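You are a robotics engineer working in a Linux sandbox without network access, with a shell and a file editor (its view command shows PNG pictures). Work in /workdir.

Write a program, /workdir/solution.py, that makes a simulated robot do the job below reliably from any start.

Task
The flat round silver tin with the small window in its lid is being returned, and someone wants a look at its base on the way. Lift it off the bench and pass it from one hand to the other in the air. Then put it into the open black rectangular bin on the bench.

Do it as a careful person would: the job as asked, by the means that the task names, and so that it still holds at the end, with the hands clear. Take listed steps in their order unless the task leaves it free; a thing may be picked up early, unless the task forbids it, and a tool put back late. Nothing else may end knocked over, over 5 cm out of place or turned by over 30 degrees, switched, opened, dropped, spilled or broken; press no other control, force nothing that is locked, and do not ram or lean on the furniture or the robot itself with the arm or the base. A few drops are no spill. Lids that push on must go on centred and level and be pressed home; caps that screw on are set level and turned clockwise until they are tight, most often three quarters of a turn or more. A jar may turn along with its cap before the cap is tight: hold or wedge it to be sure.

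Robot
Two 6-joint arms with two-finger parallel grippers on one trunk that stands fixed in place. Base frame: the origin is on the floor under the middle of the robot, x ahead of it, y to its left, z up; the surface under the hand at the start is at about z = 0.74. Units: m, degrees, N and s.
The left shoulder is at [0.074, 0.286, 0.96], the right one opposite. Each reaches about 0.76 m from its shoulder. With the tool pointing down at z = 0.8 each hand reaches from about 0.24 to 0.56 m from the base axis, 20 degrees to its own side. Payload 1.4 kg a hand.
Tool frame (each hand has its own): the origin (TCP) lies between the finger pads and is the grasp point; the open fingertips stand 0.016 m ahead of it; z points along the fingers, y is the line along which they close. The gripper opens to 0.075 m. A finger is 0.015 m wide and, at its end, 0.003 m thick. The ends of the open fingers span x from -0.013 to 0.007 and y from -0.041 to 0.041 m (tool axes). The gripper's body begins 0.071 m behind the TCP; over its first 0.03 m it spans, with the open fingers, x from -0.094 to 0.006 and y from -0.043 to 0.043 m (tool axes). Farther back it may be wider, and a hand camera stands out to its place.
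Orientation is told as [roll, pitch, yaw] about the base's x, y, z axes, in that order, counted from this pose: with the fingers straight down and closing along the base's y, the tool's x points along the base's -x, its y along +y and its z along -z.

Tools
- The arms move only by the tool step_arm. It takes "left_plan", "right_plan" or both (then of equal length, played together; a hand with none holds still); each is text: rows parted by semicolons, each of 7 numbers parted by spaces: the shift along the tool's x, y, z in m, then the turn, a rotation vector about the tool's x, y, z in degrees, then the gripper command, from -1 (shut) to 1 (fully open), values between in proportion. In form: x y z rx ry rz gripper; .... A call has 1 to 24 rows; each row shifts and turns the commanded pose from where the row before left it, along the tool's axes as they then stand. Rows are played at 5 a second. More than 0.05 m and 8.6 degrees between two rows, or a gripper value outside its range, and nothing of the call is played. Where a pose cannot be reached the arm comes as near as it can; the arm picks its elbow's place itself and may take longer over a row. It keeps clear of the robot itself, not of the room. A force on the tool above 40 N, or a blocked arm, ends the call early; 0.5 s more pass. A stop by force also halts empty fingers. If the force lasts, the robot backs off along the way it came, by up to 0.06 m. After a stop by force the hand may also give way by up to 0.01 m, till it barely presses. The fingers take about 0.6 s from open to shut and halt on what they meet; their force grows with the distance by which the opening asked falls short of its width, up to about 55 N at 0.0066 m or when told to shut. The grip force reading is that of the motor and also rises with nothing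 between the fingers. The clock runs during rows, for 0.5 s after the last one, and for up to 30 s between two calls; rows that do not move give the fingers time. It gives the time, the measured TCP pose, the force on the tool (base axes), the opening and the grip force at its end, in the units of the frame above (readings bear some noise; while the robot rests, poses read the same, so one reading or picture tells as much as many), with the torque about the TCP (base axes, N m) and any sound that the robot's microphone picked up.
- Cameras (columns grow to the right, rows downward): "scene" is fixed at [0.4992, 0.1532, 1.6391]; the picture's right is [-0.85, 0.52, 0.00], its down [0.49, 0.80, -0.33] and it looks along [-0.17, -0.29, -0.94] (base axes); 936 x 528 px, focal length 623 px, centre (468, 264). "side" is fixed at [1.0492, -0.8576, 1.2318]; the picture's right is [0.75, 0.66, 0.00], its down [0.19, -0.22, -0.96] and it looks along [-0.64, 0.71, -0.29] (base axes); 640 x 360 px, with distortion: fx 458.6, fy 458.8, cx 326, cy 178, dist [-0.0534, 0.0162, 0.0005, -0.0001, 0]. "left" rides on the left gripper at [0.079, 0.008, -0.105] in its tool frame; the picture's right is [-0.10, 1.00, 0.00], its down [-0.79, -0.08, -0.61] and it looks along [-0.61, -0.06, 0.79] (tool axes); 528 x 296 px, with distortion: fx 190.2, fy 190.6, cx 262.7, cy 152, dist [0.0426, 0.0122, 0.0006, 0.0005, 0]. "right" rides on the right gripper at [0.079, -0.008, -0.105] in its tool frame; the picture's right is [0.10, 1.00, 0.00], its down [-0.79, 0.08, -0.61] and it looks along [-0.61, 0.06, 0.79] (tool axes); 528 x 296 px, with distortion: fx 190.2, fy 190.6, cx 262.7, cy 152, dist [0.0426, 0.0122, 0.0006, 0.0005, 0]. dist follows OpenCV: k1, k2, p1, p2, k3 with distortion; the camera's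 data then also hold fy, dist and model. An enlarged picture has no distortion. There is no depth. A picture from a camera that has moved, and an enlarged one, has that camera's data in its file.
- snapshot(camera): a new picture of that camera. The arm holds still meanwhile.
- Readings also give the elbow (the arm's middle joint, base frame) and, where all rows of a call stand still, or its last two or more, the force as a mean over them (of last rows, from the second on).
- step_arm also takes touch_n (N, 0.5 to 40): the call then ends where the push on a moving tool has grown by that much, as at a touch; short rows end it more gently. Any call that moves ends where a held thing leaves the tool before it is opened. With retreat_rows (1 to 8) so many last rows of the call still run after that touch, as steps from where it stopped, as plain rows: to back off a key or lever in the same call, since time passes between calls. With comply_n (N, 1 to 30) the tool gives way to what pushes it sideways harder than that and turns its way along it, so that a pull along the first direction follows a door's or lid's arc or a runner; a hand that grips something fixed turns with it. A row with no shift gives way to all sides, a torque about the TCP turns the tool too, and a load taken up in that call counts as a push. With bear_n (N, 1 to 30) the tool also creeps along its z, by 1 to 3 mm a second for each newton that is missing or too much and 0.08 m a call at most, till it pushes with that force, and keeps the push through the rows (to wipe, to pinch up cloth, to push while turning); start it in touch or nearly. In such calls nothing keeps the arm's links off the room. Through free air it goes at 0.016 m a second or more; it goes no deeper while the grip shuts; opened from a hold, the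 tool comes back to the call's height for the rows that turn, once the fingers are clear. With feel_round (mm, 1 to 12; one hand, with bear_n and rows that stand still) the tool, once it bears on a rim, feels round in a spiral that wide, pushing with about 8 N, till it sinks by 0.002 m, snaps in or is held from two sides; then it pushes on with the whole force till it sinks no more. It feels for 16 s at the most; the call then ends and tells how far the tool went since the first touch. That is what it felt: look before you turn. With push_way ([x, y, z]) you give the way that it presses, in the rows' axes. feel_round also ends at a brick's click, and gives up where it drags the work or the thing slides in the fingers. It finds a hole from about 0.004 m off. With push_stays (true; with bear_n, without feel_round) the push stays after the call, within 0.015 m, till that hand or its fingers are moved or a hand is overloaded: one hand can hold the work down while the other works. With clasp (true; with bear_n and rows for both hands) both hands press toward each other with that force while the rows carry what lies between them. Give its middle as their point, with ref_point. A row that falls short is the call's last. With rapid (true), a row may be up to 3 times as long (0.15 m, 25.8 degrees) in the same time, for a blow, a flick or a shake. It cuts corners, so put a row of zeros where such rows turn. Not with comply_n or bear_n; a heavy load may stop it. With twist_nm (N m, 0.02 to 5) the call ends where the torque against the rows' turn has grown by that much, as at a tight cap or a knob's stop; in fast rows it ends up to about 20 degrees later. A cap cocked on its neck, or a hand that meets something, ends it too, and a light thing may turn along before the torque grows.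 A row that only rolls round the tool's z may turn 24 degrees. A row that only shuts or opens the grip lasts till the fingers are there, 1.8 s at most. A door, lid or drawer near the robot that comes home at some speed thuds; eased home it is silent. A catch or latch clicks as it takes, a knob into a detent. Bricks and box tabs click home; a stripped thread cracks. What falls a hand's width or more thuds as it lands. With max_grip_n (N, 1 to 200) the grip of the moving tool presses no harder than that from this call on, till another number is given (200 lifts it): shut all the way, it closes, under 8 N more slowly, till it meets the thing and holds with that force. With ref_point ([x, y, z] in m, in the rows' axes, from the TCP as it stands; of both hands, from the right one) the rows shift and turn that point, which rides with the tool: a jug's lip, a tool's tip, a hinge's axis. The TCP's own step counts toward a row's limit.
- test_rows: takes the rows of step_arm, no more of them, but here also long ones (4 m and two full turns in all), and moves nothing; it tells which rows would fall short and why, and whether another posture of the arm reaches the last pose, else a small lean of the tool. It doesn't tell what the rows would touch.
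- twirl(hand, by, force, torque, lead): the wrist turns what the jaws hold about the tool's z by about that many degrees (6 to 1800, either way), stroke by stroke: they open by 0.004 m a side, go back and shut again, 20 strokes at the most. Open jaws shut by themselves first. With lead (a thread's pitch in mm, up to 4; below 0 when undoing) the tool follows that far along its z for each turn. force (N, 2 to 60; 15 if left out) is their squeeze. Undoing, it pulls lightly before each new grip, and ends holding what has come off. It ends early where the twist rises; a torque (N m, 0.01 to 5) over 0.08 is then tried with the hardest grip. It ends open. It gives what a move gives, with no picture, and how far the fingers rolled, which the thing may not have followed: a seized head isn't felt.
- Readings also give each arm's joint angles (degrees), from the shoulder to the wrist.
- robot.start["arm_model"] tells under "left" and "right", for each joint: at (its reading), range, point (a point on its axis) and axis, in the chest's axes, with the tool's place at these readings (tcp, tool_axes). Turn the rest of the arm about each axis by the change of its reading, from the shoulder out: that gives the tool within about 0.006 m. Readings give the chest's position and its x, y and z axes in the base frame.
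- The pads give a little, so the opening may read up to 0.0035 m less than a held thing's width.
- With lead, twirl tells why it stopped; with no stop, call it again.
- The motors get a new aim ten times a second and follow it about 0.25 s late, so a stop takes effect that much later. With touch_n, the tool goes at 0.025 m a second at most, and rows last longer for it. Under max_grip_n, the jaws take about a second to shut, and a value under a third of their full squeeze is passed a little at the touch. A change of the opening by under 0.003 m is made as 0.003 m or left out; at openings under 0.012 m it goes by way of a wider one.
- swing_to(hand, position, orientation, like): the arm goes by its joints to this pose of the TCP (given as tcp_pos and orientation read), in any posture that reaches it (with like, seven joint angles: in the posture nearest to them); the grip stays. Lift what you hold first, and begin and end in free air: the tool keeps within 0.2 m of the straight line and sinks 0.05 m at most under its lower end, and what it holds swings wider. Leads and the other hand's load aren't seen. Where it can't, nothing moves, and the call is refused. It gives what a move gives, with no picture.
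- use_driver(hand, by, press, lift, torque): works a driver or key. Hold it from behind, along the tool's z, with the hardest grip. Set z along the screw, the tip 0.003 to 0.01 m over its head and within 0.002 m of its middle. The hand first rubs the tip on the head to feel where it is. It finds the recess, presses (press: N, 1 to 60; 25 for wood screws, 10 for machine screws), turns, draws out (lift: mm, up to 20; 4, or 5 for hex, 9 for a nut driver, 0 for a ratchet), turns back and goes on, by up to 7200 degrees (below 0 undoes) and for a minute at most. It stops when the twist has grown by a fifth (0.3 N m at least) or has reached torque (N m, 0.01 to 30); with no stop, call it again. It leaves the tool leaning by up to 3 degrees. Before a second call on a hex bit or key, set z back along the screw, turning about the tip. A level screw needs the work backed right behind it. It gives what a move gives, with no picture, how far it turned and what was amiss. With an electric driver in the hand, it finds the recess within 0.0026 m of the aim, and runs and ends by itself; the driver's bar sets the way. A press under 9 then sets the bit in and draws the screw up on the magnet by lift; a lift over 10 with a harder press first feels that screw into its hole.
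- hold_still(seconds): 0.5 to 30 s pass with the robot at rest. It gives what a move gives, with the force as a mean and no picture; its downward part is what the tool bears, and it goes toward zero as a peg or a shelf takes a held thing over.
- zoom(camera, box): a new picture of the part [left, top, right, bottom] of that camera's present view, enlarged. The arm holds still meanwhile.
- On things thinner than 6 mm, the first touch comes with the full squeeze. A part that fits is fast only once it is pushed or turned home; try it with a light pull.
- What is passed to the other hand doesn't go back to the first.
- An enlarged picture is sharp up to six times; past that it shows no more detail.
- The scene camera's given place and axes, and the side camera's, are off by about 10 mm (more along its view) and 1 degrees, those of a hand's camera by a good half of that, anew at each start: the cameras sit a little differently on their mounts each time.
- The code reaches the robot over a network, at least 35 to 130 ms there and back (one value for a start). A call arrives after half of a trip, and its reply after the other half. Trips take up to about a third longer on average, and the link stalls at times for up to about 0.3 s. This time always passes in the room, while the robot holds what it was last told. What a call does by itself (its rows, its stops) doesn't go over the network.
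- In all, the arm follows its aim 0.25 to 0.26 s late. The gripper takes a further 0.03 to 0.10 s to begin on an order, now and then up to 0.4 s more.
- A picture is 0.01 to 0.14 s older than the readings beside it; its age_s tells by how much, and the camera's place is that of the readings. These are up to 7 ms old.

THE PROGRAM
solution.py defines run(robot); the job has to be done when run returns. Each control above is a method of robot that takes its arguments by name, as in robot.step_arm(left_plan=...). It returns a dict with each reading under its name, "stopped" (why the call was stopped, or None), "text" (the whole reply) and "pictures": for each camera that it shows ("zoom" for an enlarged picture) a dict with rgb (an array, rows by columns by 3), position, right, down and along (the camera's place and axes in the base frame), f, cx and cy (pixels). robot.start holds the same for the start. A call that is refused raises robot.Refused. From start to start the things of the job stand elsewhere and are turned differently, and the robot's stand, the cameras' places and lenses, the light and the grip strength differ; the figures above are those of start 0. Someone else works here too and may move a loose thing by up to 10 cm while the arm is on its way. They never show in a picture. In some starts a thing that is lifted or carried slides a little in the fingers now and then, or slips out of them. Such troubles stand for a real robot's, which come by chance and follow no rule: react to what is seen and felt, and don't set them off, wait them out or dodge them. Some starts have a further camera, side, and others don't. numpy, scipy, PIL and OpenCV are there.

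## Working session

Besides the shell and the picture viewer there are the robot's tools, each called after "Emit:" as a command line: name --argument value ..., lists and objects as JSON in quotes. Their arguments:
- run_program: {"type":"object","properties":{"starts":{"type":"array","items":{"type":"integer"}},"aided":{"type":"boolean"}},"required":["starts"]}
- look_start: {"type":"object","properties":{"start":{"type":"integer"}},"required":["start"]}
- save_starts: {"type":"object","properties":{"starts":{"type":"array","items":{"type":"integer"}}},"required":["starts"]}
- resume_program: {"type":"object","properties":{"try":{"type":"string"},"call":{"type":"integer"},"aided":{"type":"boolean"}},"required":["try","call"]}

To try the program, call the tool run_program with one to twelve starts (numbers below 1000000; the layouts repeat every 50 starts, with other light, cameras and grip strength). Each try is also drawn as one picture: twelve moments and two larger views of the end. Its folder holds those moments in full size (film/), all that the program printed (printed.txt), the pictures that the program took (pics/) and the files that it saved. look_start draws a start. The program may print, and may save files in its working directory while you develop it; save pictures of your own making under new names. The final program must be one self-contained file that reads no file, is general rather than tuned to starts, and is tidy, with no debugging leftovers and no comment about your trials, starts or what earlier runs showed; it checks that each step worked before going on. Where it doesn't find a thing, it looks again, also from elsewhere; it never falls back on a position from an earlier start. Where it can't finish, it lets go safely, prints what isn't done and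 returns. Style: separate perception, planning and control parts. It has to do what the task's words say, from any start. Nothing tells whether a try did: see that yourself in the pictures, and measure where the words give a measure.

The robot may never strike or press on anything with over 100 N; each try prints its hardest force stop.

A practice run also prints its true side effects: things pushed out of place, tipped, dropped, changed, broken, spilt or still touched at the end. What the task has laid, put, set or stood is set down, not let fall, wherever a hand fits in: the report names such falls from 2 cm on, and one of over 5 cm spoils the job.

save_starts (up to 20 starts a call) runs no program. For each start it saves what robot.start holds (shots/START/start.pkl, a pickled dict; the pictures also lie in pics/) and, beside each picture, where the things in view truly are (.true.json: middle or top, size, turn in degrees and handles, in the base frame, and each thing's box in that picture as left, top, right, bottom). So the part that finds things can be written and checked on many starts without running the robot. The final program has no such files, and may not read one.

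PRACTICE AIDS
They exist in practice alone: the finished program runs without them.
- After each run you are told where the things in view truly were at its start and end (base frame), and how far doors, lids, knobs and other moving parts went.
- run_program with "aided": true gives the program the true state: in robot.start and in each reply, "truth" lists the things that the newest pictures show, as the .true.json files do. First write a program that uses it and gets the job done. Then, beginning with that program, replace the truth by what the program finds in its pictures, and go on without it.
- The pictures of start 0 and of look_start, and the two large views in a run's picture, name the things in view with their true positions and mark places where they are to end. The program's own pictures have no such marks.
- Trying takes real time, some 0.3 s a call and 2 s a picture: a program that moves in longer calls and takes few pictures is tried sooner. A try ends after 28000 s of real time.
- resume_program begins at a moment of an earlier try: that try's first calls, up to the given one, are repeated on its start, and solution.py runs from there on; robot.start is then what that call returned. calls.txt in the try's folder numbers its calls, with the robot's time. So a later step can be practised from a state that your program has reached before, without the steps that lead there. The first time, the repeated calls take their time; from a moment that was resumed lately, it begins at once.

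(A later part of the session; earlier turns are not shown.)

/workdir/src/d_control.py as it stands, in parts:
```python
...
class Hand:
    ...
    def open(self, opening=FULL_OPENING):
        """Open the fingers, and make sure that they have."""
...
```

Emit:
run_program --starts '[931,933,934,935,937,938,939,941,942,943,945,946]' --aided false

```text
start 931: the program ran to its end; ended at 80 s after 59 calls; force stops 0; side effects: none; picture: runs/047_start931/film.png
truly, at the start (base frame, m): desiccant tin middle [0.517, -0.238, 0.752], turned 112.0 degrees; returns bin middle [0.539, 0.089, 0.775], turned 101.0 degrees
truly, at the end (base frame, m): desiccant tin middle [0.6, 0.09, 0.756], turned -84.0 degrees; returns bin middle [0.539, 0.089, 0.775], turned 101.0 degrees; white test lead middle [0.601, 0.374, 0.743]; lithium cell middle [0.618, -0.32, 0.749], turned -83.0 degrees; white lead second plug middle [0.582, 0.523, 0.746], turned 0.0 degrees; lithium cell middle [0.662, -0.32, 0.749], turned -88.0 degrees; white lead first plug middle [0.622, 0.498, 0.746], turned 0.0 degrees; keystone jack middle [0.668, -0.422, 0.755], turned -108.0 degrees; green test lead middle [0.671, 0.374, 0.743]; keystone jack middle [0.666, -0.455, 0.755], turned -97.0 degrees; jacks bin middle [0.665, -0.46, 0.762], turned -90.0 degrees; keystone jack middle [0.67, -0.491, 0.755], turned -65.0 degrees; lithium cell middle [0.706, -0.32, 0.749], turned -93.0 degrees; green lead second plug middle [0.652, 0.523, 0.746], turned 0.0 degrees
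truly, parts that move: cell tester test button slides from 0 (shut) to 3 (open) mm: -0 at the start, -0 to -0 on the way, -0 at the end; insert press power switch turns from -24 (shut) to 24 (open) degrees: -24 at the start, -24 to -24 on the way, -24 at the end; insert press handle slides from 0 (shut) to 62 (open) mm: -0 at the start, -0 to -0 on the way, -0 at the end
Done: the tin was passed from hand to hand and lies in the bin.

start 933: the program ran to its end; ended at 99 s after 76 calls; force stops 0; side effects: none; picture: runs/047_start933/film.png
truly, at the start (base frame, m): desiccant tin middle [0.577, -0.155, 0.752], turned -92.0 degrees; returns bin middle [0.485, 0.097, 0.775], turned -68.0 degrees; lithium cell middle [0.568, -0.37, 0.749], turned -83.0 degrees
truly, at the end (base frame, m): desiccant tin middle [0.504, 0.09, 0.756], turned 77.0 degrees; returns bin middle [0.485, 0.097, 0.775], turned -68.0 degrees; white test lead middle [0.551, 0.324, 0.743]; lithium cell middle [0.568, -0.37, 0.749], turned -83.0 degrees; white lead second plug middle [0.532, 0.473, 0.746], turned 0.0 degrees; keystone jack middle [0.566, -0.47, 0.755], turned -98.0 degrees; white lead first plug middle [0.572, 0.448, 0.746], turned 0.0 degrees; lithium cell middle [0.612, -0.37, 0.749], turned -88.0 degrees; keystone jack middle [0.567, -0.501, 0.755], turned -107.0 degrees; green test lead middle [0.621, 0.324, 0.743]; keystone jack middle [0.571, -0.537, 0.755], turned -114.0 degrees; green lead second plug middle [0.602, 0.473, 0.746], turned 0.0 degrees; keystone jack middle [0.618, -0.472, 0.755], turned -108.0 degrees; lithium cell middle [0.656, -0.37, 0.749], turned -93.0 degrees; keystone jack middle [0.616, -0.505, 0.755], turned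 -97.0 degrees; jacks bin middle [0.615, -0.51, 0.762], turned -90.0 degrees
truly, parts that move: insert press power switch turns from -24 (shut) to 24 (open) degrees: -24 at the start, -24 to -24 on the way, -24 at the end; cell tester test button slides from 0 (shut) to 3 (open) mm: -0 at the start, -0 to -0 on the way, -0 at the end; insert press handle slides from 0 (shut) to 62 (open) mm: -0 at the start, -0 to -0 on the way, -0 at the end
Setback: the tin slipped out of the right hand.
Done: the tin was passed from hand to hand and lies in the bin.

start 934: the program ran to its end; ended at 81 s after 61 calls; force stops 0; side effects: desiccant on the floor; picture: runs/047_start934/film.png
truly, at the start (base frame, m): desiccant tin middle [0.575, -0.202, 0.752], turned -156.0 degrees; returns bin middle [0.488, 0.066, 0.775], turned 28.0 degrees; lithium cell middle [0.568, -0.32, 0.749], turned -83.0 degrees; lithium cell middle [0.612, -0.32, 0.749], turned -88.0 degrees; keystone jack middle [0.566, -0.42, 0.755], turned -98.0 degrees; keystone jack middle [0.567, -0.451, 0.755], turned -107.0 degrees; lithium cell middle [0.656, -0.32, 0.749], turned -93.0 degrees; keystone jack middle [0.618, -0.422, 0.755], turned -108.0 degrees; keystone jack middle [0.571, -0.487, 0.755], turned -114.0 degrees
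truly, at the end (base frame, m): returns bin middle [0.488, 0.066, 0.775], turned 28.0 degrees; white test lead middle [0.551, 0.374, 0.743]; lithium cell middle [0.568, -0.32, 0.749], turned -83.0 degrees; keystone jack middle [0.566, -0.42, 0.755], turned -98.0 degrees; keystone jack middle [0.567, -0.451, 0.755], turned -107.0 degrees; white lead second plug middle [0.532, 0.523, 0.746], turned 0.0 degrees; lithium cell middle [0.612, -0.32, 0.749], turned -88.0 degrees; keystone jack middle [0.571, -0.487, 0.755], turned -114.0 degrees; white lead first plug middle [0.572, 0.498, 0.746], turned 0.0 degrees; green test lead middle [0.621, 0.374, 0.743]; keystone jack middle [0.618, -0.422, 0.755], turned -108.0 degrees; keystone jack middle [0.616, -0.455, 0.755], turned -97.0 degrees; jacks bin middle [0.615, -0.46, 0.762], turned -90.0 degrees; lithium cell middle [0.656, -0.32, 0.749], turned -93.0 degrees; keystone jack middle [0.62, -0.491, 0.755], turned -65.0 degrees; green lead second plug middle [0.602, 0.523, 0.746], turned 0.0 degrees
truly, parts that move: insert press power switch turns from -24 (shut) to 24 (open) degrees: -24 at the start, -24 to -24 on the way, -24 at the end; cell tester test button slides from 0 (shut) to 3 (open) mm: -0 at the start, -0 to -0 on the way, -0 at the end; insert press handle slides from 0 (shut) to 62 (open) mm: -0 at the start, -0 to -0 on the way, -0 at the end
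Setback: the tin slipped out of the right hand.
Setback: the tin slipped out of the left hand.
Setback: the tin is not where it was seen.
Can't go on: no tin is to be seen lying within reach.
Not done: passing it to the other hand, putting it in the bin

start 935: the program ran to its end; ended at 89 s after 66 calls; force stops 0; side effects: none; picture: runs/047_start935/film.png
truly, at the start (base frame, m): desiccant tin middle [0.371, -0.143, 0.752], turned 38.0 degrees; returns bin middle [0.418, 0.131, 0.775], turned -120.0 degrees; lithium cell middle [0.518, -0.32, 0.749], turned -83.0 degrees; white test lead middle [0.501, 0.374, 0.743]; lithium cell middle [0.562, -0.32, 0.749], turned -88.0 degrees; keystone jack middle [0.516, -0.42, 0.755], turned -98.0 degrees; lithium cell middle [0.606, -0.32, 0.749], turned -93.0 degrees; green test lead middle [0.571, 0.374, 0.743]; keystone jack middle [0.517, -0.451, 0.755], turned -107.0 degrees
truly, at the end (base frame, m): desiccant tin middle [0.453, 0.116, 0.756], turned 143.0 degrees; returns bin middle [0.418, 0.131, 0.775], turned -120.0 degrees; white test lead middle [0.501, 0.374, 0.743]; lithium cell middle [0.518, -0.32, 0.749], turned -83.0 degrees; keystone jack middle [0.516, -0.42, 0.755], turned -98.0 degrees; keystone jack middle [0.517, -0.451, 0.755], turned -107.0 degrees; lithium cell middle [0.562, -0.32, 0.749], turned -88.0 degrees; keystone jack middle [0.521, -0.487, 0.755], turned -114.0 degrees; white lead second plug middle [0.482, 0.523, 0.746], turned 0.0 degrees; green test lead middle [0.571, 0.374, 0.743]; keystone jack middle [0.568, -0.422, 0.755], turned -108.0 degrees; white lead first plug middle [0.522, 0.498, 0.746], turned 0.0 degrees; keystone jack middle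 [0.566, -0.455, 0.755], turned -97.0 degrees; jacks bin middle [0.565, -0.46, 0.762], turned -90.0 degrees; lithium cell middle [0.606, -0.32, 0.749], turned -93.0 degrees; keystone jack middle [0.57, -0.491, 0.755], turned -65.0 degrees
truly, parts that move: insert press power switch turns from -24 (shut) to 24 (open) degrees: -24 at the start, -24 to -24 on the way, -24 at the end; insert press handle slides from 0 (shut) to 62 (open) mm: -0 at the start, -0 to -0 on the way, -0 at the end; cable tester test button slides from 0 (shut) to 3 (open) mm: -0 at the start, -0 to -0 on the way, -0 at the end
Setback: the tin has moved.
Done: the tin was passed from hand to hand and lies in the bin.

start 937: the program ran to its end; ended at 81 s after 61 calls; force stops 0; side effects: none; picture: runs/047_start937/film.png
truly, at the start (base frame, m): desiccant tin middle [0.59, -0.13, 0.752], turned -116.0 degrees; returns bin middle [0.408, 0.157, 0.775], turned -173.0 degrees; keystone jack middle [0.521, -0.437, 0.755], turned -114.0 degrees; keystone jack middle [0.517, -0.401, 0.755], turned -107.0 degrees; keystone jack middle [0.516, -0.37, 0.755], turned -98.0 degrees; keystone jack middle [0.566, -0.405, 0.755], turned -97.0 degrees; jacks bin middle [0.565, -0.41, 0.762], turned -90.0 degrees; keystone jack middle [0.57, -0.441, 0.755], turned -65.0 degrees; keystone jack middle [0.568, -0.372, 0.755], turned -108.0 degrees; lithium cell middle [0.518, -0.27, 0.749], turned -83.0 degrees; dead cells bin middle [0.565, -0.555, 0.762], turned -90.0 degrees; white test lead middle [0.501, 0.424, 0.743]; lithium cell middle [0.562, -0.27, 0.749], turned -88.0 degrees
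truly, at the end (base frame, m): desiccant tin middle [0.418, 0.144, 0.756], turned -26.0 degrees; returns bin middle [0.408, 0.157, 0.775], turned -173.0 degrees; keystone jack middle [0.516, -0.37, 0.755], turned -98.0 degrees; keystone jack middle [0.517, -0.401, 0.755], turned -107.0 degrees; lithium cell middle [0.518, -0.27, 0.749], turned -83.0 degrees; white test lead middle [0.501, 0.424, 0.743]; keystone jack middle [0.521, -0.437, 0.755], turned -114.0 degrees; keystone jack middle [0.568, -0.372, 0.755], turned -108.0 degrees; lithium cell middle [0.562, -0.27, 0.749], turned -88.0 degrees; keystone jack middle [0.566, -0.405, 0.755], turned -97.0 degrees; jacks bin middle [0.565, -0.41, 0.762], turned -90.0 degrees; keystone jack middle [0.57, -0.441, 0.755], turned -65.0 degrees; green test lead middle [0.571, 0.424, 0.743]; lithium cell middle [0.606, -0.27, 0.749], turned -93.0 degrees; white lead second plug middle [0.482, 0.573, 0.746], turned 0.0 degrees; white lead first plug middle [0.522, 0.548, 0.746], turned 0.0 degrees
truly, parts that move: cell tester test button slides from 0 (shut) to 3 (open) mm: -0 at the start, -0 to -0 on the way, -0 at the end; insert press power switch turns from -24 (shut) to 24 (open) degrees: -24 at the start, -24 to -24 on the way, -24 at the end; insert press handle slides from 0 (shut) to 62 (open) mm: -0 at the start, -0 to -0 on the way, -0 at the end
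Done: the tin was passed from hand to hand and lies in the bin.

start 938: the program ran to its end; ended at 86 s after 65 calls; force stops 0; side effects: none; picture: runs/047_start938/film.png
truly, at the start (base frame, m): desiccant tin middle [0.461, -0.253, 0.752], turned -123.0 degrees; returns bin middle [0.43, 0.133, 0.775], turned -179.0 degrees; keystone jack middle [0.566, -0.47, 0.755], turned -98.0 degrees; keystone jack middle [0.567, -0.501, 0.755], turned -107.0 degrees; keystone jack middle [0.571, -0.537, 0.755], turned -114.0 degrees; lithium cell middle [0.568, -0.37, 0.749], turned -83.0 degrees; keystone jack middle [0.616, -0.505, 0.755], turned -97.0 degrees; jacks bin middle [0.615, -0.51, 0.762], turned -90.0 degrees; keystone jack middle [0.618, -0.472, 0.755], turned -108.0 degrees
truly, at the end (base frame, m): desiccant tin middle [0.443, 0.094, 0.756], turned -32.0 degrees; returns bin middle [0.43, 0.133, 0.775], turned -179.0 degrees; white test lead middle [0.551, 0.324, 0.743]; lithium cell middle [0.568, -0.37, 0.749], turned -83.0 degrees; white lead second plug middle [0.532, 0.473, 0.746], turned 0.0 degrees; keystone jack middle [0.566, -0.47, 0.755], turned -98.0 degrees; white lead first plug middle [0.572, 0.448, 0.746], turned 0.0 degrees; lithium cell middle [0.612, -0.37, 0.749], turned -88.0 degrees; keystone jack middle [0.567, -0.501, 0.755], turned -107.0 degrees; green test lead middle [0.621, 0.324, 0.743]; green lead second plug middle [0.602, 0.473, 0.746], turned 0.0 degrees; keystone jack middle [0.571, -0.537, 0.755], turned -114.0 degrees; keystone jack middle [0.618, -0.472, 0.755], turned -108.0 degrees; lithium cell middle [0.656, -0.37, 0.749], turned -93.0 degrees; keystone jack middle [0.616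, -0.505, 0.755], turned -97.0 degrees; green lead first plug middle [0.642, 0.448, 0.746], turned 0.0 degrees
truly, parts that move: insert press power switch turns from -24 (shut) to 24 (open) degrees: -24 at the start, -24 to -24 on the way, -24 at the end; insert press handle slides from 0 (shut) to 62 (open) mm: -0 at the start, -0 to -0 on the way, -0 at the end; cable tester test button slides from 0 (shut) to 3 (open) mm: -0 at the start, -0 to -0 on the way, -0 at the end
Setback: the tin has moved.
Done: the tin was passed from hand to hand and lies in the bin.

start 939: the program ran to its end; ended at 87 s after 65 calls; force stops 0; side effects: none; picture: runs/047_start939/film.png
truly, at the start (base frame, m): desiccant tin middle [0.709, -0.017, 0.752], turned -92.0 degrees; returns bin middle [0.586, 0.139, 0.775], turned 176.0 degrees; keystone jack middle [0.617, -0.401, 0.755], turned -107.0 degrees; keystone jack middle [0.621, -0.437, 0.755], turned -114.0 degrees; keystone jack middle [0.616, -0.37, 0.755], turned -98.0 degrees
truly, at the end (base frame, m): desiccant tin middle [0.585, 0.105, 0.756], turned -27.0 degrees; returns bin middle [0.586, 0.139, 0.775], turned 176.0 degrees; keystone jack middle [0.616, -0.37, 0.755], turned -98.0 degrees; white test lead middle [0.601, 0.424, 0.743]; keystone jack middle [0.617, -0.401, 0.755], turned -107.0 degrees; lithium cell middle [0.618, -0.27, 0.749], turned -83.0 degrees; keystone jack middle [0.621, -0.437, 0.755], turned -114.0 degrees; keystone jack middle [0.668, -0.372, 0.755], turned -108.0 degrees; lithium cell middle [0.662, -0.27, 0.749], turned -88.0 degrees; keystone jack middle [0.666, -0.404, 0.755], turned -97.0 degrees; jacks bin middle [0.665, -0.41, 0.762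], turned -90.0 degrees; keystone jack middle [0.67, -0.441, 0.755], turned -65.0 degrees; green test lead middle [0.671, 0.424, 0.743]; white lead first plug middle [0.622, 0.548, 0.746], turned 0.0 degrees; lithium cell middle [0.706, -0.27, 0.749], turned -93.0 degrees
truly, parts that move: insert press power switch turns from -24 (shut) to 24 (open) degrees: -24 at the start, -24 to -24 on the way, -24 at the end; cell tester test button slides from 0 (shut) to 3 (open) mm: -0 at the start, -0 to -0 on the way, -0 at the end; insert press handle slides from 0 (shut) to 62 (open) mm: -0 at the start, -0 to -0 on the way, -0 at the end
Done: the tin was passed from hand to hand and lies in the bin.

start 941: the program ran to its end; ended at 82 s after 62 calls; force stops 0; side effects: none; picture: runs/047_start941/film.png
truly, at the start (base frame, m): desiccant tin middle [0.626, -0.19, 0.752], turned 122.0 degrees; returns bin middle [0.483, 0.028, 0.775], turned -129.0 degrees; lithium cell middle [0.568, -0.32, 0.749], turned -83.0 degrees; lithium cell middle [0.612, -0.32, 0.749], turned -88.0 degrees
truly, at the end (base frame, m): desiccant tin middle [0.521, 0.003, 0.756], turned -89.0 degrees; returns bin middle [0.483, 0.028, 0.775], turned -129.0 degrees; white test lead middle [0.551, 0.374, 0.743]; lithium cell middle [0.568, -0.32, 0.749], turned -83.0 degrees; keystone jack middle [0.566, -0.42, 0.755], turned -98.0 degrees; keystone jack middle [0.567, -0.451, 0.755], turned -107.0 degrees; lithium cell middle [0.612, -0.32, 0.749], turned -88.0 degrees; keystone jack middle [0.571, -0.487, 0.755], turned -114.0 degrees; white lead second plug middle [0.532, 0.523, 0.746], turned 0.0 degrees; keystone jack middle [0.618, -0.422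, 0.755], turned -108.0 degrees; white lead first plug middle [0.572, 0.498, 0.746], turned 0.0 degrees; green test lead middle [0.621, 0.374, 0.743]; keystone jack middle [0.616, -0.455, 0.755], turned -97.0 degrees; jacks bin middle [0.615, -0.46, 0.762], turned -90.0 degrees; lithium cell middle [0.656, -0.32, 0.749], turned -93.0 degrees; keystone jack middle [0.62, -0.491, 0.755], turned -65.0 degrees
truly, parts that move: insert press power switch turns from -24 (shut) to 24 (open) degrees: -24 at the start, -24 to -24 on the way, -24 at the end; cell tester test button slides from 0 (shut) to 3 (open) mm: -0 at the start, -0 to -0 on the way, -0 at the end; insert press handle slides from 0 (shut) to 62 (open) mm: -0 at the start, -0 to -0 on the way, -0 at the end
Done: the tin was passed from hand to hand and lies in the bin.

start 942: the program ran to its end; ended at 80 s after 60 calls; force stops 0; side effects: none; picture: runs/047_start942/film.png
truly, at the start (base frame, m): desiccant tin middle [0.585, -0.172, 0.752], turned -29.0 degrees; returns bin middle [0.517, 0.057, 0.775], turned 135.0 degrees; lithium cell middle [0.568, -0.27, 0.749], turned -83.0 degrees; keystone jack middle [0.566, -0.37, 0.755], turned -98.0 degrees; lithium cell middle [0.612, -0.27, 0.749], turned -88.0 degrees; keystone jack middle [0.567, -0.401, 0.755], turned -107.0 degrees; keystone jack middle [0.571, -0.437, 0.755], turned -114.0 degrees; keystone jack middle [0.618, -0.372, 0.755], turned -108.0 degrees; lithium cell middle [0.656, -0.27, 0.749], turned -93.0 degrees; keystone jack middle [0.616, -0.405, 0.755], turned -97.0 degrees; jacks bin middle [0.615, -0.41, 0.762], turned -90.0 degrees; keystone jack middle [0.62, -0.441, 0.755], turned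 -65.0 degrees
truly, at the end (base frame, m): desiccant tin middle [0.501, 0.005, 0.756], turned 49.0 degrees; returns bin middle [0.517, 0.057, 0.775], turned 135.0 degrees; keystone jack middle [0.566, -0.37, 0.755], turned -98.0 degrees; keystone jack middle [0.567, -0.401, 0.755], turned -107.0 degrees; lithium cell middle [0.568, -0.27, 0.749], turned -83.0 degrees; white test lead middle [0.551, 0.424, 0.743]; keystone jack middle [0.571, -0.437, 0.755], turned -114.0 degrees; keystone jack middle [0.618, -0.372, 0.755], turned -108.0 degrees; lithium cell middle [0.612, -0.27, 0.749], turned -88.0 degrees; keystone jack middle [0.616, -0.405, 0.755], turned -97.0 degrees; jacks bin middle [0.615, -0.41, 0.762], turned -90.0 degrees; keystone jack middle [0.62, -0.441, 0.755], turned -65.0 degrees; green test lead middle [0.621, 0.424, 0.743]; lithium cell middle [0.656, -0.27, 0.749], turned -93.0 degrees; dead cells bin middle [0.615, -0.555, 0.762], turned -90.0 degrees; lithium cell middle [0.7, -0.27, 0.749], turned -98.0 degrees
truly, parts that move: cell tester test button slides from 0 (shut) to 3 (open) mm: -0 at the start, -0 to -0 on the way, -0 at the end; insert press power switch turns from -24 (shut) to 24 (open) degrees: -24 at the start, -24 to -24 on the way, -24 at the end; insert press handle slides from 0 (shut) to 62 (open) mm: -0 at the start, -0 to -0 on the way, -0 at the end
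Done: the tin was passed from hand to hand and lies in the bin.

start 943: the program ran to its end; ended at 81 s after 59 calls; force stops 0; side effects: none; picture: runs/047_start943/film.png
truly, at the start (base frame, m): desiccant tin middle [0.668, -0.18, 0.752], turned 150.0 degrees; returns bin middle [0.503, 0.05, 0.775], turned -106.0 degrees; lithium cell middle [0.618, -0.32, 0.749], turned -83.0 degrees
truly, at the end (base frame, m): desiccant tin middle [0.536, 0.04, 0.756], turned -54.0 degrees; returns bin middle [0.503, 0.05, 0.775], turned -106.0 degrees; white test lead middle [0.601, 0.374, 0.743]; lithium cell middle [0.618, -0.32, 0.749], turned -83.0 degrees; keystone jack middle [0.616, -0.42, 0.755], turned -98.0 degrees; keystone jack middle [0.617, -0.451, 0.755], turned -107.0 degrees; white lead second plug middle [0.582, 0.523, 0.746], turned 0.0 degrees; keystone jack middle [0.621, -0.488, 0.755], turned -114.0 degrees; lithium cell middle [0.662, -0.32, 0.749], turned -88.0 degrees; white lead first plug middle [0.622, 0.498, 0.746], turned 0.0 degrees; keystone jack middle [0.668, -0.422, 0.755], turned -108.0 degrees; green test lead middle [0.671, 0.374, 0.743]; keystone jack middle [0.666, -0.455, 0.755], turned -97.0 degrees; jacks bin middle [0.665, -0.46, 0.762], turned -90.0 degrees; keystone jack middle [0.67, -0.491, 0.755], turned -65.0 degrees; lithium cell middle [0.706, -0.32, 0.749], turned -93.0 degrees
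truly, parts that move: insert press power switch turns from -24 (shut) to 24 (open) degrees: -24 at the start, -24 to -24 on the way, -24 at the end; cell tester test button slides from 0 (shut) to 3 (open) mm: -0 at the start, -0 to -0 on the way, -0 at the end; insert press handle slides from 0 (shut) to 62 (open) mm: -0 at the start, -0 to -0 on the way, -0 at the end
Done: the tin was passed from hand to hand and lies in the bin.

start 945: the program ran to its end; ended at 87 s after 61 calls; force stops 0; side effects: none; picture: runs/047_start945/film.png
truly, at the start (base frame, m): desiccant tin middle [0.502, -0.069, 0.752], turned 168.0 degrees; returns bin middle [0.635, 0.11, 0.775], turned 84.0 degrees; keystone jack middle [0.617, -0.451, 0.755], turned -107.0 degrees; keystone jack middle [0.616, -0.42, 0.755], turned -98.0 degrees; keystone jack middle [0.621, -0.487, 0.755], turned -114.0 degrees
truly, at the end (base frame, m): desiccant tin middle [0.654, 0.105, 0.756], turned -39.0 degrees; returns bin middle [0.635, 0.11, 0.775], turned 84.0 degrees; white test lead middle [0.601, 0.374, 0.743]; lithium cell middle [0.618, -0.32, 0.749], turned -83.0 degrees; keystone jack middle [0.616, -0.42, 0.755], turned -98.0 degrees; keystone jack middle [0.617, -0.451, 0.755], turned -107.0 degrees; white lead second plug middle [0.582, 0.523, 0.746], turned 0.0 degrees; keystone jack middle [0.621, -0.487, 0.755], turned -114.0 degrees; lithium cell middle [0.662, -0.32, 0.749], turned -88.0 degrees; white lead first plug middle [0.622, 0.498, 0.746], turned 0.0 degrees; keystone jack middle [0.668, -0.422, 0.755], turned -108.0 degrees; green test lead middle [0.671, 0.374, 0.743]; keystone jack middle [0.666, -0.454, 0.755], turned -97.0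 degrees; jacks bin middle [0.665, -0.46, 0.762], turned -90.0 degrees; keystone jack middle [0.67, -0.491, 0.755], turned -65.0 degrees; lithium cell middle [0.706, -0.32, 0.749], turned -93.0 degrees
truly, parts that move: insert press power switch turns from -24 (shut) to 24 (open) degrees: -24 at the start, -24 to -24 on the way, -24 at the end; insert press handle slides from 0 (shut) to 62 (open) mm: -0 at the start, -0 to -0 on the way, -0 at the end; label printer print button slides from 0 (shut) to 3 (open) mm: -0 at the start, -0 to -0 on the way, -0 at the end
Done: the tin was passed from hand to hand and lies in the bin.

start 946: the program ran to its end; ended at 85 s after 67 calls; force stops 0; side effects: none; picture: runs/047_start946/film.png
truly, at the start (base frame, m): desiccant tin middle [0.647, -0.185, 0.752], turned 34.0 degrees; returns bin middle [0.53, 0.035, 0.775], turned 167.0 degrees; lithium cell middle [0.568, -0.37, 0.749], turned -83.0 degrees; lithium cell middle [0.612, -0.37, 0.749], turned -88.0 degrees; keystone jack middle [0.566, -0.47, 0.755], turned -98.0 degrees; lithium cell middle [0.656, -0.37, 0.749], turned -93.0 degrees; keystone jack middle [0.567, -0.501, 0.755], turned -107.0 degrees; white test lead middle [0.551, 0.324, 0.743]
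truly, at the end (base frame, m): desiccant tin middle [0.544, -0.017, 0.756], turned 132.0 degrees; returns bin middle [0.53, 0.035, 0.775], turned 167.0 degrees; white test lead middle [0.551, 0.324, 0.743]; lithium cell middle [0.568, -0.37, 0.749], turned -83.0 degrees; white lead second plug middle [0.532, 0.473, 0.746], turned 0.0 degrees; white lead first plug middle [0.572, 0.448, 0.746], turned 0.0 degrees; keystone jack middle [0.566, -0.47, 0.755], turned -98.0 degrees; lithium cell middle [0.612, -0.37, 0.749], turned -88.0 degrees; keystone jack middle [0.567, -0.501, 0.755], turned -107.0 degrees; green test lead middle [0.621, 0.324, 0.743]; green lead second plug middle [0.602, 0.473, 0.746], turned 0.0 degrees; keystone jack middle [0.571, -0.537, 0.755], turned -114.0 degrees; keystone jack middle [0.618, -0.472, 0.755], turned -108.0 degrees; lithium cell middle [0.656, -0.37, 0.749], turned -93.0 degrees; green lead first plug middle [0.642, 0.448, 0.746], turned 0.0 degrees; keystone jack middle [0.616, -0.505, 0.755], turned -97.0 degrees
truly, parts that move: insert press power switch turns from -24 (shut) to 24 (open) degrees: -24 at the start, -24 to -24 on the way, -24 at the end; cell tester test button slides from 0 (shut) to 3 (open) mm: -0 at the start, -0 to -0 on the way, -0 at the end; insert press handle slides from 0 (shut) to 62 (open) mm: -0 at the start, -0 to -0 on the way, -0 at the end; cable tester test button slides from 0 (shut) to 3 (open) mm: -0 at the start, -0 to -0 on the way, -0 at the end
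Done: the tin was passed from hand to hand and lies in the bin.
```

Emit:
run_program --starts '[947,948]' --aided false

```text
start 947: the program ran to its end; ended at 145 s after 108 calls; force stops 0; side effects: none; picture: runs/048_start947/film.png
truly, at the start (base frame, m): desiccant tin middle [0.551, -0.087, 0.752], turned -65.0 degrees; returns bin middle [0.411, 0.136, 0.775], turned -60.0 degrees; keystone jack middle [0.516, -0.42, 0.755], turned -98.0 degrees; keystone jack middle [0.517, -0.451, 0.755], turned -107.0 degrees; keystone jack middle [0.521, -0.487, 0.755], turned -114.0 degrees; lithium cell middle [0.518, -0.32, 0.749], turned -83.0 degrees; white test lead middle [0.501, 0.374, 0.743]; keystone jack middle [0.566, -0.455, 0.755], turned -97.0 degrees; jacks bin middle [0.565, -0.46, 0.762], turned -90.0 degrees; keystone jack middle [0.568, -0.422, 0.755], turned -108.0 degrees; keystone jack middle [0.57, -0.491, 0.755], turned -65.0 degrees; lithium cell middle [0.562, -0.32, 0.749], turned -88.0 degrees; dead cells bin middle [0.565, -0.605, 0.762], turned -90.0 degrees; green test lead middle [0.571, 0.374, 0.743]; lithium cell middle [0.606, -0.32, 0.749], turned -93.0 degrees
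truly, at the end (base frame, m): desiccant tin middle [0.478, 0.143, 0.756], turned -175.0 degrees; returns bin middle [0.411, 0.136, 0.775], turned -60.0 degrees; lithium cell middle [0.518, -0.32, 0.749], turned -83.0 degrees; white test lead middle [0.501, 0.374, 0.743]; keystone jack middle [0.516, -0.42, 0.755], turned -98.0 degrees; keystone jack middle [0.517, -0.451, 0.755], turned -107.0 degrees; lithium cell middle [0.562, -0.32, 0.749], turned -88.0 degrees; keystone jack middle [0.521, -0.487, 0.755], turned -114.0 degrees; keystone jack middle [0.568, -0.422, 0.755], turned -108.0 degrees; green test lead middle [0.571, 0.374, 0.743]; keystone jack middle [0.566, -0.455, 0.755], turned -97.0 degrees; white lead first plug middle [0.522, 0.498, 0.746], turned 0.0 degrees; jacks bin middle [0.565, -0.46, 0.762], turned -90.0 degrees; lithium cell middle [0.606, -0.32, 0.749], turned -93.0 degrees; keystone jack middle [0.57, -0.491, 0.755], turned -65.0 degrees; green lead second plug middle [0.552, 0.523, 0.746], turned 0.0 degrees
truly, parts that move: insert press power switch turns from -24 (shut) to 24 (open) degrees: -24 at the start, -24 to -24 on the way, -24 at the end; cell tester test button slides from 0 (shut) to 3 (open) mm: -0 at the start, -0 to -0 on the way, -0 at the end; insert press handle slides from 0 (shut) to 62 (open) mm: -0 at the start, -0 to -0 on the way, -0 at the end; cable tester test button slides from 0 (shut) to 3 (open) mm: -0 at the start, -0 to -0 on the way, -0 at the end; cable tester power switch turns from -24 (shut) to 24 (open) degrees: -24 at the start, -24 to -24 on the way, -24 at the end
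Setback: the tin has moved.
Setback: the left arm stopped in row 1 (right hand): the held thing left the tool; the commanded pose is now the measured one.
Setback: the tin slipped out of the right hand.
Done: the tin was passed from hand to hand and lies in the bin.

start 948: the program ran to its end; ended at 104 s after 74 calls; force stops 0; side effects: none; picture: runs/048_start948/film.png
truly, at the start (base frame, m): desiccant tin middle [0.605, -0.137, 0.752], turned 38.0 degrees; returns bin middle [0.526, 0.124, 0.775], turned 87.0 degrees; keystone jack middle [0.566, -0.47, 0.755], turned -98.0 degrees; keystone jack middle [0.567, -0.501, 0.755], turned -107.0 degrees; keystone jack middle [0.571, -0.537, 0.755], turned -114.0 degrees; white test lead middle [0.551, 0.324, 0.743]; lithium cell middle [0.568, -0.37, 0.749], turned -83.0 degrees; keystone jack middle [0.616, -0.504, 0.755], turned -97.0 degrees; keystone jack middle [0.618, -0.472, 0.755], turned -108.0 degrees; jacks bin middle [0.615, -0.51, 0.762], turned -90.0 degrees; keystone jack middle [0.62, -0.541, 0.755], turned -65.0 degrees; lithium cell middle [0.612, -0.37, 0.749], turned -88.0 degrees
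truly, at the end (base frame, m): desiccant tin middle [0.575, 0.115, 0.756], turned -161.0 degrees; returns bin middle [0.526, 0.124, 0.775], turned 87.0 degrees; white test lead middle [0.551, 0.324, 0.743]; lithium cell middle [0.568, -0.37, 0.749], turned -83.0 degrees; white lead second plug middle [0.532, 0.473, 0.746], turned 0.0 degrees; keystone jack middle [0.566, -0.47, 0.755], turned -98.0 degrees; white lead first plug middle [0.572, 0.448, 0.746], turned 0.0 degrees; lithium cell middle [0.612, -0.37, 0.749], turned -88.0 degrees; keystone jack middle [0.567, -0.501, 0.755], turned -107.0 degrees; green test lead middle [0.621, 0.324, 0.743]; green lead second plug middle [0.602, 0.473, 0.746], turned 0.0 degrees; keystone jack middle [0.571, -0.537, 0.755], turned -114.0 degrees; keystone jack middle [0.618, -0.472, 0.755], turned -108.0 degrees; lithium cell middle [0.656, -0.37, 0.749], turned -93.0 degrees; keystone jack middle [0.616, -0.504, 0.755], turned -97.0 degrees; jacks bin middle [0.615, -0.51, 0.762], turned -90.0 degrees
truly, parts that move: insert press power switch turns from -24 (shut) to 24 (open) degrees: -24 at the start, -24 to -24 on the way, -24 at the end; insert press handle slides from 0 (shut) to 62 (open) mm: -0 at the start, -0 to -0 on the way, -0 at the end; cell tester test button slides from 0 (shut) to 3 (open) mm: -0 at the start, -0 to -0 on the way, -0 at the end; cable tester test button slides from 0 (shut) to 3 (open) mm: -0 at the start, -0 to -0 on the way, -0 at the end; label printer print button slides from 0 (shut) to 3 (open) mm: -0 at the start, -0 to -0 on the way, -0 at the end
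Setback: the tin has moved.
Done: the tin was passed from hand to hand and lies in the bin.
```

View /workdir/runs/047_start934/film.png

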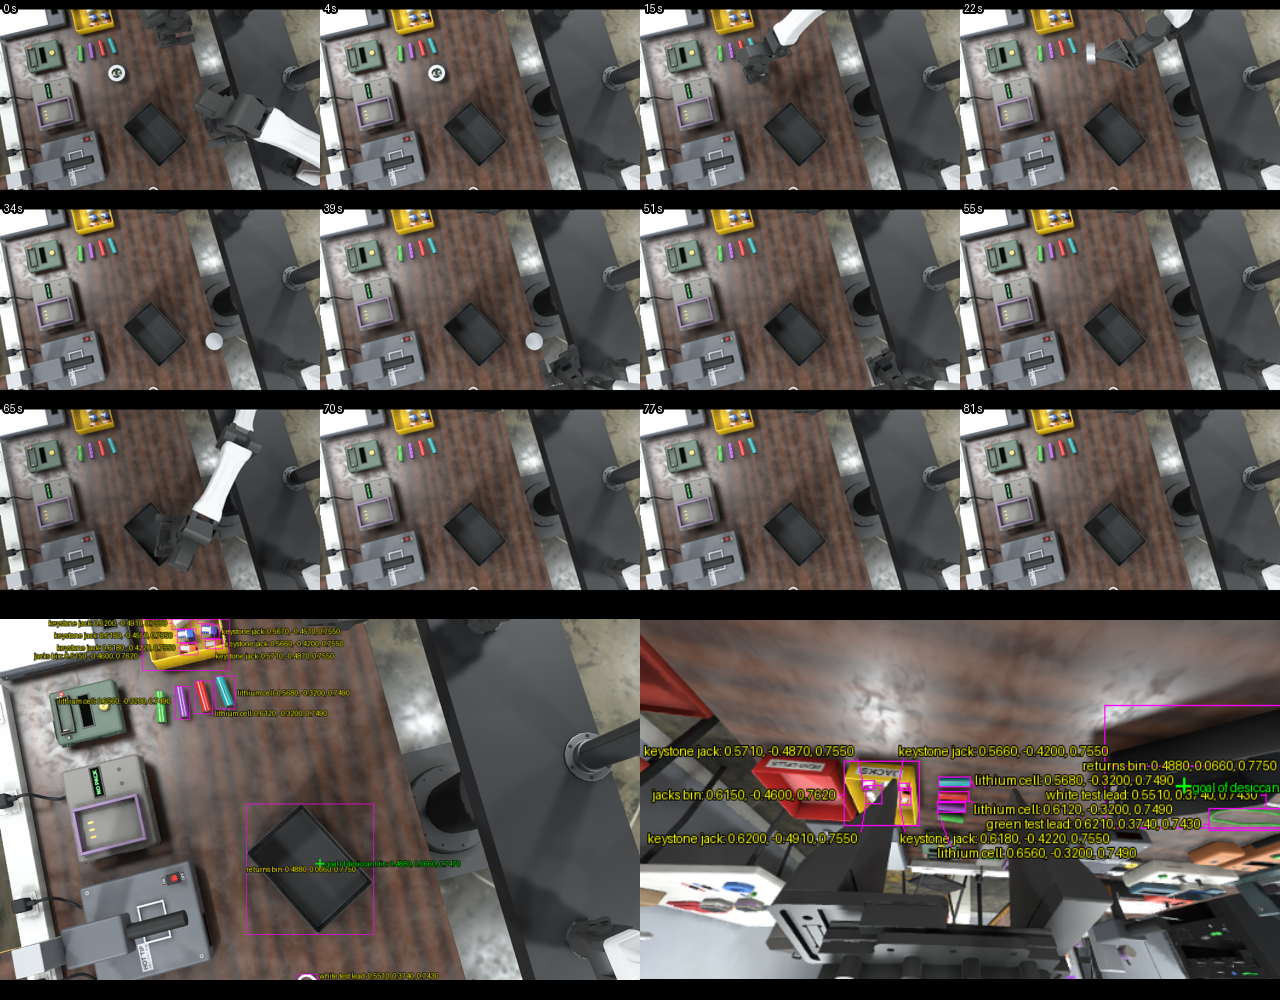

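```bash
cd /workdir && for r in 047_start934 048_start947; do echo == $r; ls runs/$r/pics | grep png | tr '\n' ' '; echo; cat runs/$r/calls.txt | tr '\n' ';'; echo; done
cat > /tmp/mont.py <<'E'
import sys,glob,os
from PIL import Image, ImageDraw
run=sys.argv[1]; out=sys.argv[2]; names=sys.argv[3:]
if not names:
    names=[os.path.basename(p)[:-4] for p in sorted(glob.glob(f'/workdir/runs/{run}/pics/*.png')) if not os.path.basename(p).startswith('000')]
W,H=528,296
n=len(names); cols=3; rows=(n+cols-1)//cols
im=Image.new('RGB',(W*cols,H*rows))
for i,nm in enumerate(names):
    p=Image.open(f'/workdir/runs/{run}/pics/{nm}.png').convert('RGB').resize((W,H))
    ImageDraw.Draw(p).text((5,5),nm,fill=(255,255,0))
    im.paste(p,((i%cols)*W,(i//cols)*H))
im.save(out)
E
python3 /tmp/mont.py 047_start934 /tmp/m934.png
```

```text
== 047_start934
000_left.png 000_right.png 000_scene.png 000_side.png 003_scene.png 005_right.png 008_right.png 010_right.png 017_right.png 026_scene.png 028_left.png 033_left.png 035_left.png 046_scene.png 047_side.png 050_right.png 057_right.png 059_right.png 062_scene.png 063_side.png 064_right.png 066_right.png 069_left.png 071_left.png 
1 1.7 s step_arm;2 3.7 s step_arm;3 3.8 s snapshot;4 6.8 s step_arm;5 6.9 s snapshot;6 8.9 s step_arm;7 9.0 s snapshot;8 10.1 s hold_still;9 10.2 s snapshot;10 11.8 s step_arm;11 13.5 s step_arm;12 14.6 s hold_still;13 15.8 s step_arm;14 17.1 s step_arm;15 17.2 s snapshot;16 18.5 s step_arm;17 22.4 s step_arm;18 25.0 s hold_still;19 26.1 s hold_still;20 30.9 s step_arm;21 33.9 s step_arm;22 33.9 s snapshot;23 38.0 s step_arm;24 38.1 s snapshot;25 39.5 s step_arm;26 40.9 s step_arm;27 41.8 s step_arm;28 41.8 s snapshot;29 43.0 s hold_still;30 43.1 s snapshot;31 44.5 s step_arm;32 45.3 s step_arm;33 46.8 s step_arm;34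 47.9 s hold_still;35 49.1 s step_arm;36 51.0 s step_arm;37 51.9 s step_arm;38 54.7 s step_arm;39 54.8 s snapshot;40 56.4 s snapshot;41 59.9 s step_arm;42 60.0 s snapshot;43 61.7 s step_arm;44 62.5 s step_arm;45 63.3 s step_arm;46 64.1 s step_arm;47 64.9 s step_arm;48 65.0 s snapshot;49 66.7 s step_arm;50 66.8 s snapshot;51 69.9 s step_arm;52 70.0 s snapshot;53 71.5 s snapshot;54 72.3 s snapshot;55 74.5 s step_arm;56 74.6 s snapshot;57 76.8 s step_arm;58 76.9 s snapshot;59 79.1 s step_arm;60 79.2 s snapshot;61 81.4 s step_arm;
== 048_start947
000_left.png 000_right.png 000_scene.png 000_side.png 003_scene.png 005_right.png 011_right.png 015_scene.png 017_right.png 022_right.png 024_right.png 032_right.png 039_right.png 043_left.png 047_left.png 049_left.png 051_left.png 062_scene.png 063_side.png 065_right.png 069_right.png 071_right.png 078_right.png 082_right.png 085_left.png 089_left.png 091_left.png 093_left.png 107_left.png 109_left.png 113_left.png 115_left.png 117_left.png 127_left.png 
1 1.9 s step_arm;2 3.5 s step_arm;3 3.6 s snapshot;4 7.2 s step_arm;5 7.2 s snapshot;6 8.7 s step_arm;7 10.1 s step_arm;8 10.9 s step_arm;9 11.7 s step_arm;10 11.8 s snapshot;11 13.2 s step_arm;12 15.6 s step_arm;13 15.7 s snapshot;14 19.5 s step_arm;15 19.5 s snapshot;16 20.9 s step_arm;17 22.3 s step_arm;18 23.1 s step_arm;19 23.2 s snapshot;20 24.3 s hold_still;21 24.4 s snapshot;22 26.0 s step_arm;23 27.4 s step_arm;24 28.5 s hold_still;25 30.2 s step_arm;26 31.8 s step_arm;27 31.9 s snapshot;28 32.9 s step_arm;29 36.5 s step_arm;30 39.1 s hold_still;31 40.1 s hold_still;32 43.4 s step_arm;33 43.5 s snapshot;34 44.8 s hold_still;35 47.2 s step_arm;36 47.3 s snapshot;37 49.3 s step_arm;38 50.5 s step_arm;39 50.5 s snapshot;40 52.2 s step_arm;41 52.3 s snapshot;42 53.6 s step_arm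;43 53.7 s snapshot;44 54.9 s step_arm;45 58.3 s step_arm;46 60.4 s hold_still;47 61.4 s step_arm;48 63.0 s step_arm;49 65.6 s step_arm;50 66.7 s hold_still;51 69.7 s step_arm;52 69.8 s snapshot;53 71.5 s snapshot;54 73.9 s step_arm;55 74.0 s snapshot;56 76.1 s step_arm;57 76.9 s step_arm;58 76.9 s snapshot;59 78.0 s hold_still;60 78.2 s snapshot;61 79.8 s step_arm;62 81.0 s step_arm;63 82.0 s hold_still;64 83.3 s step_arm;65 84.7 s step_arm;66 84.7 s snapshot;67 86.1 s hold_still;68 89.1 s step_arm;69 89.2 s snapshot;70 90.6 s hold_still;71 93.0 s step_arm;72 93.1 s snapshot;73 95.1 s step_arm;74 96.2 s step_arm;75 96.3 s snapshot;76 98.0 s step_arm;77 98.1 s snapshot;78 99.4 s step_arm;79 99.5 s snapshot;80 101.0 s step_arm;81 101.8 s step_arm;82 102.6 s step_arm;83 105.2 s step_arm;84 106.3 s hold_still;85 107.3 s step_arm;86 108.7 s step_arm;87 111.7 s step_arm;88 112.8 s hold_still;89 113.6 s step_arm;90 113.7 s snapshot;91 119.1 s step_arm;92 119.2 s snapshot;93 124.5 s step_arm;94 125.5 s step_arm;95 125.6 s snapshot;96 127.4 s step_arm;97 127.5 s snapshot;98 129.2 s step_arm;99 129.2 s snapshot;100 131.7 s step_arm;101 133.5 s step_arm;102 134.9 s step_arm;103 135.7 s step_arm;104 136.7 s step_arm;105 138.7 s step_arm;106 140.5 s step_arm;107 140.6 s snapshot;108 144.8 s step_arm;
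```

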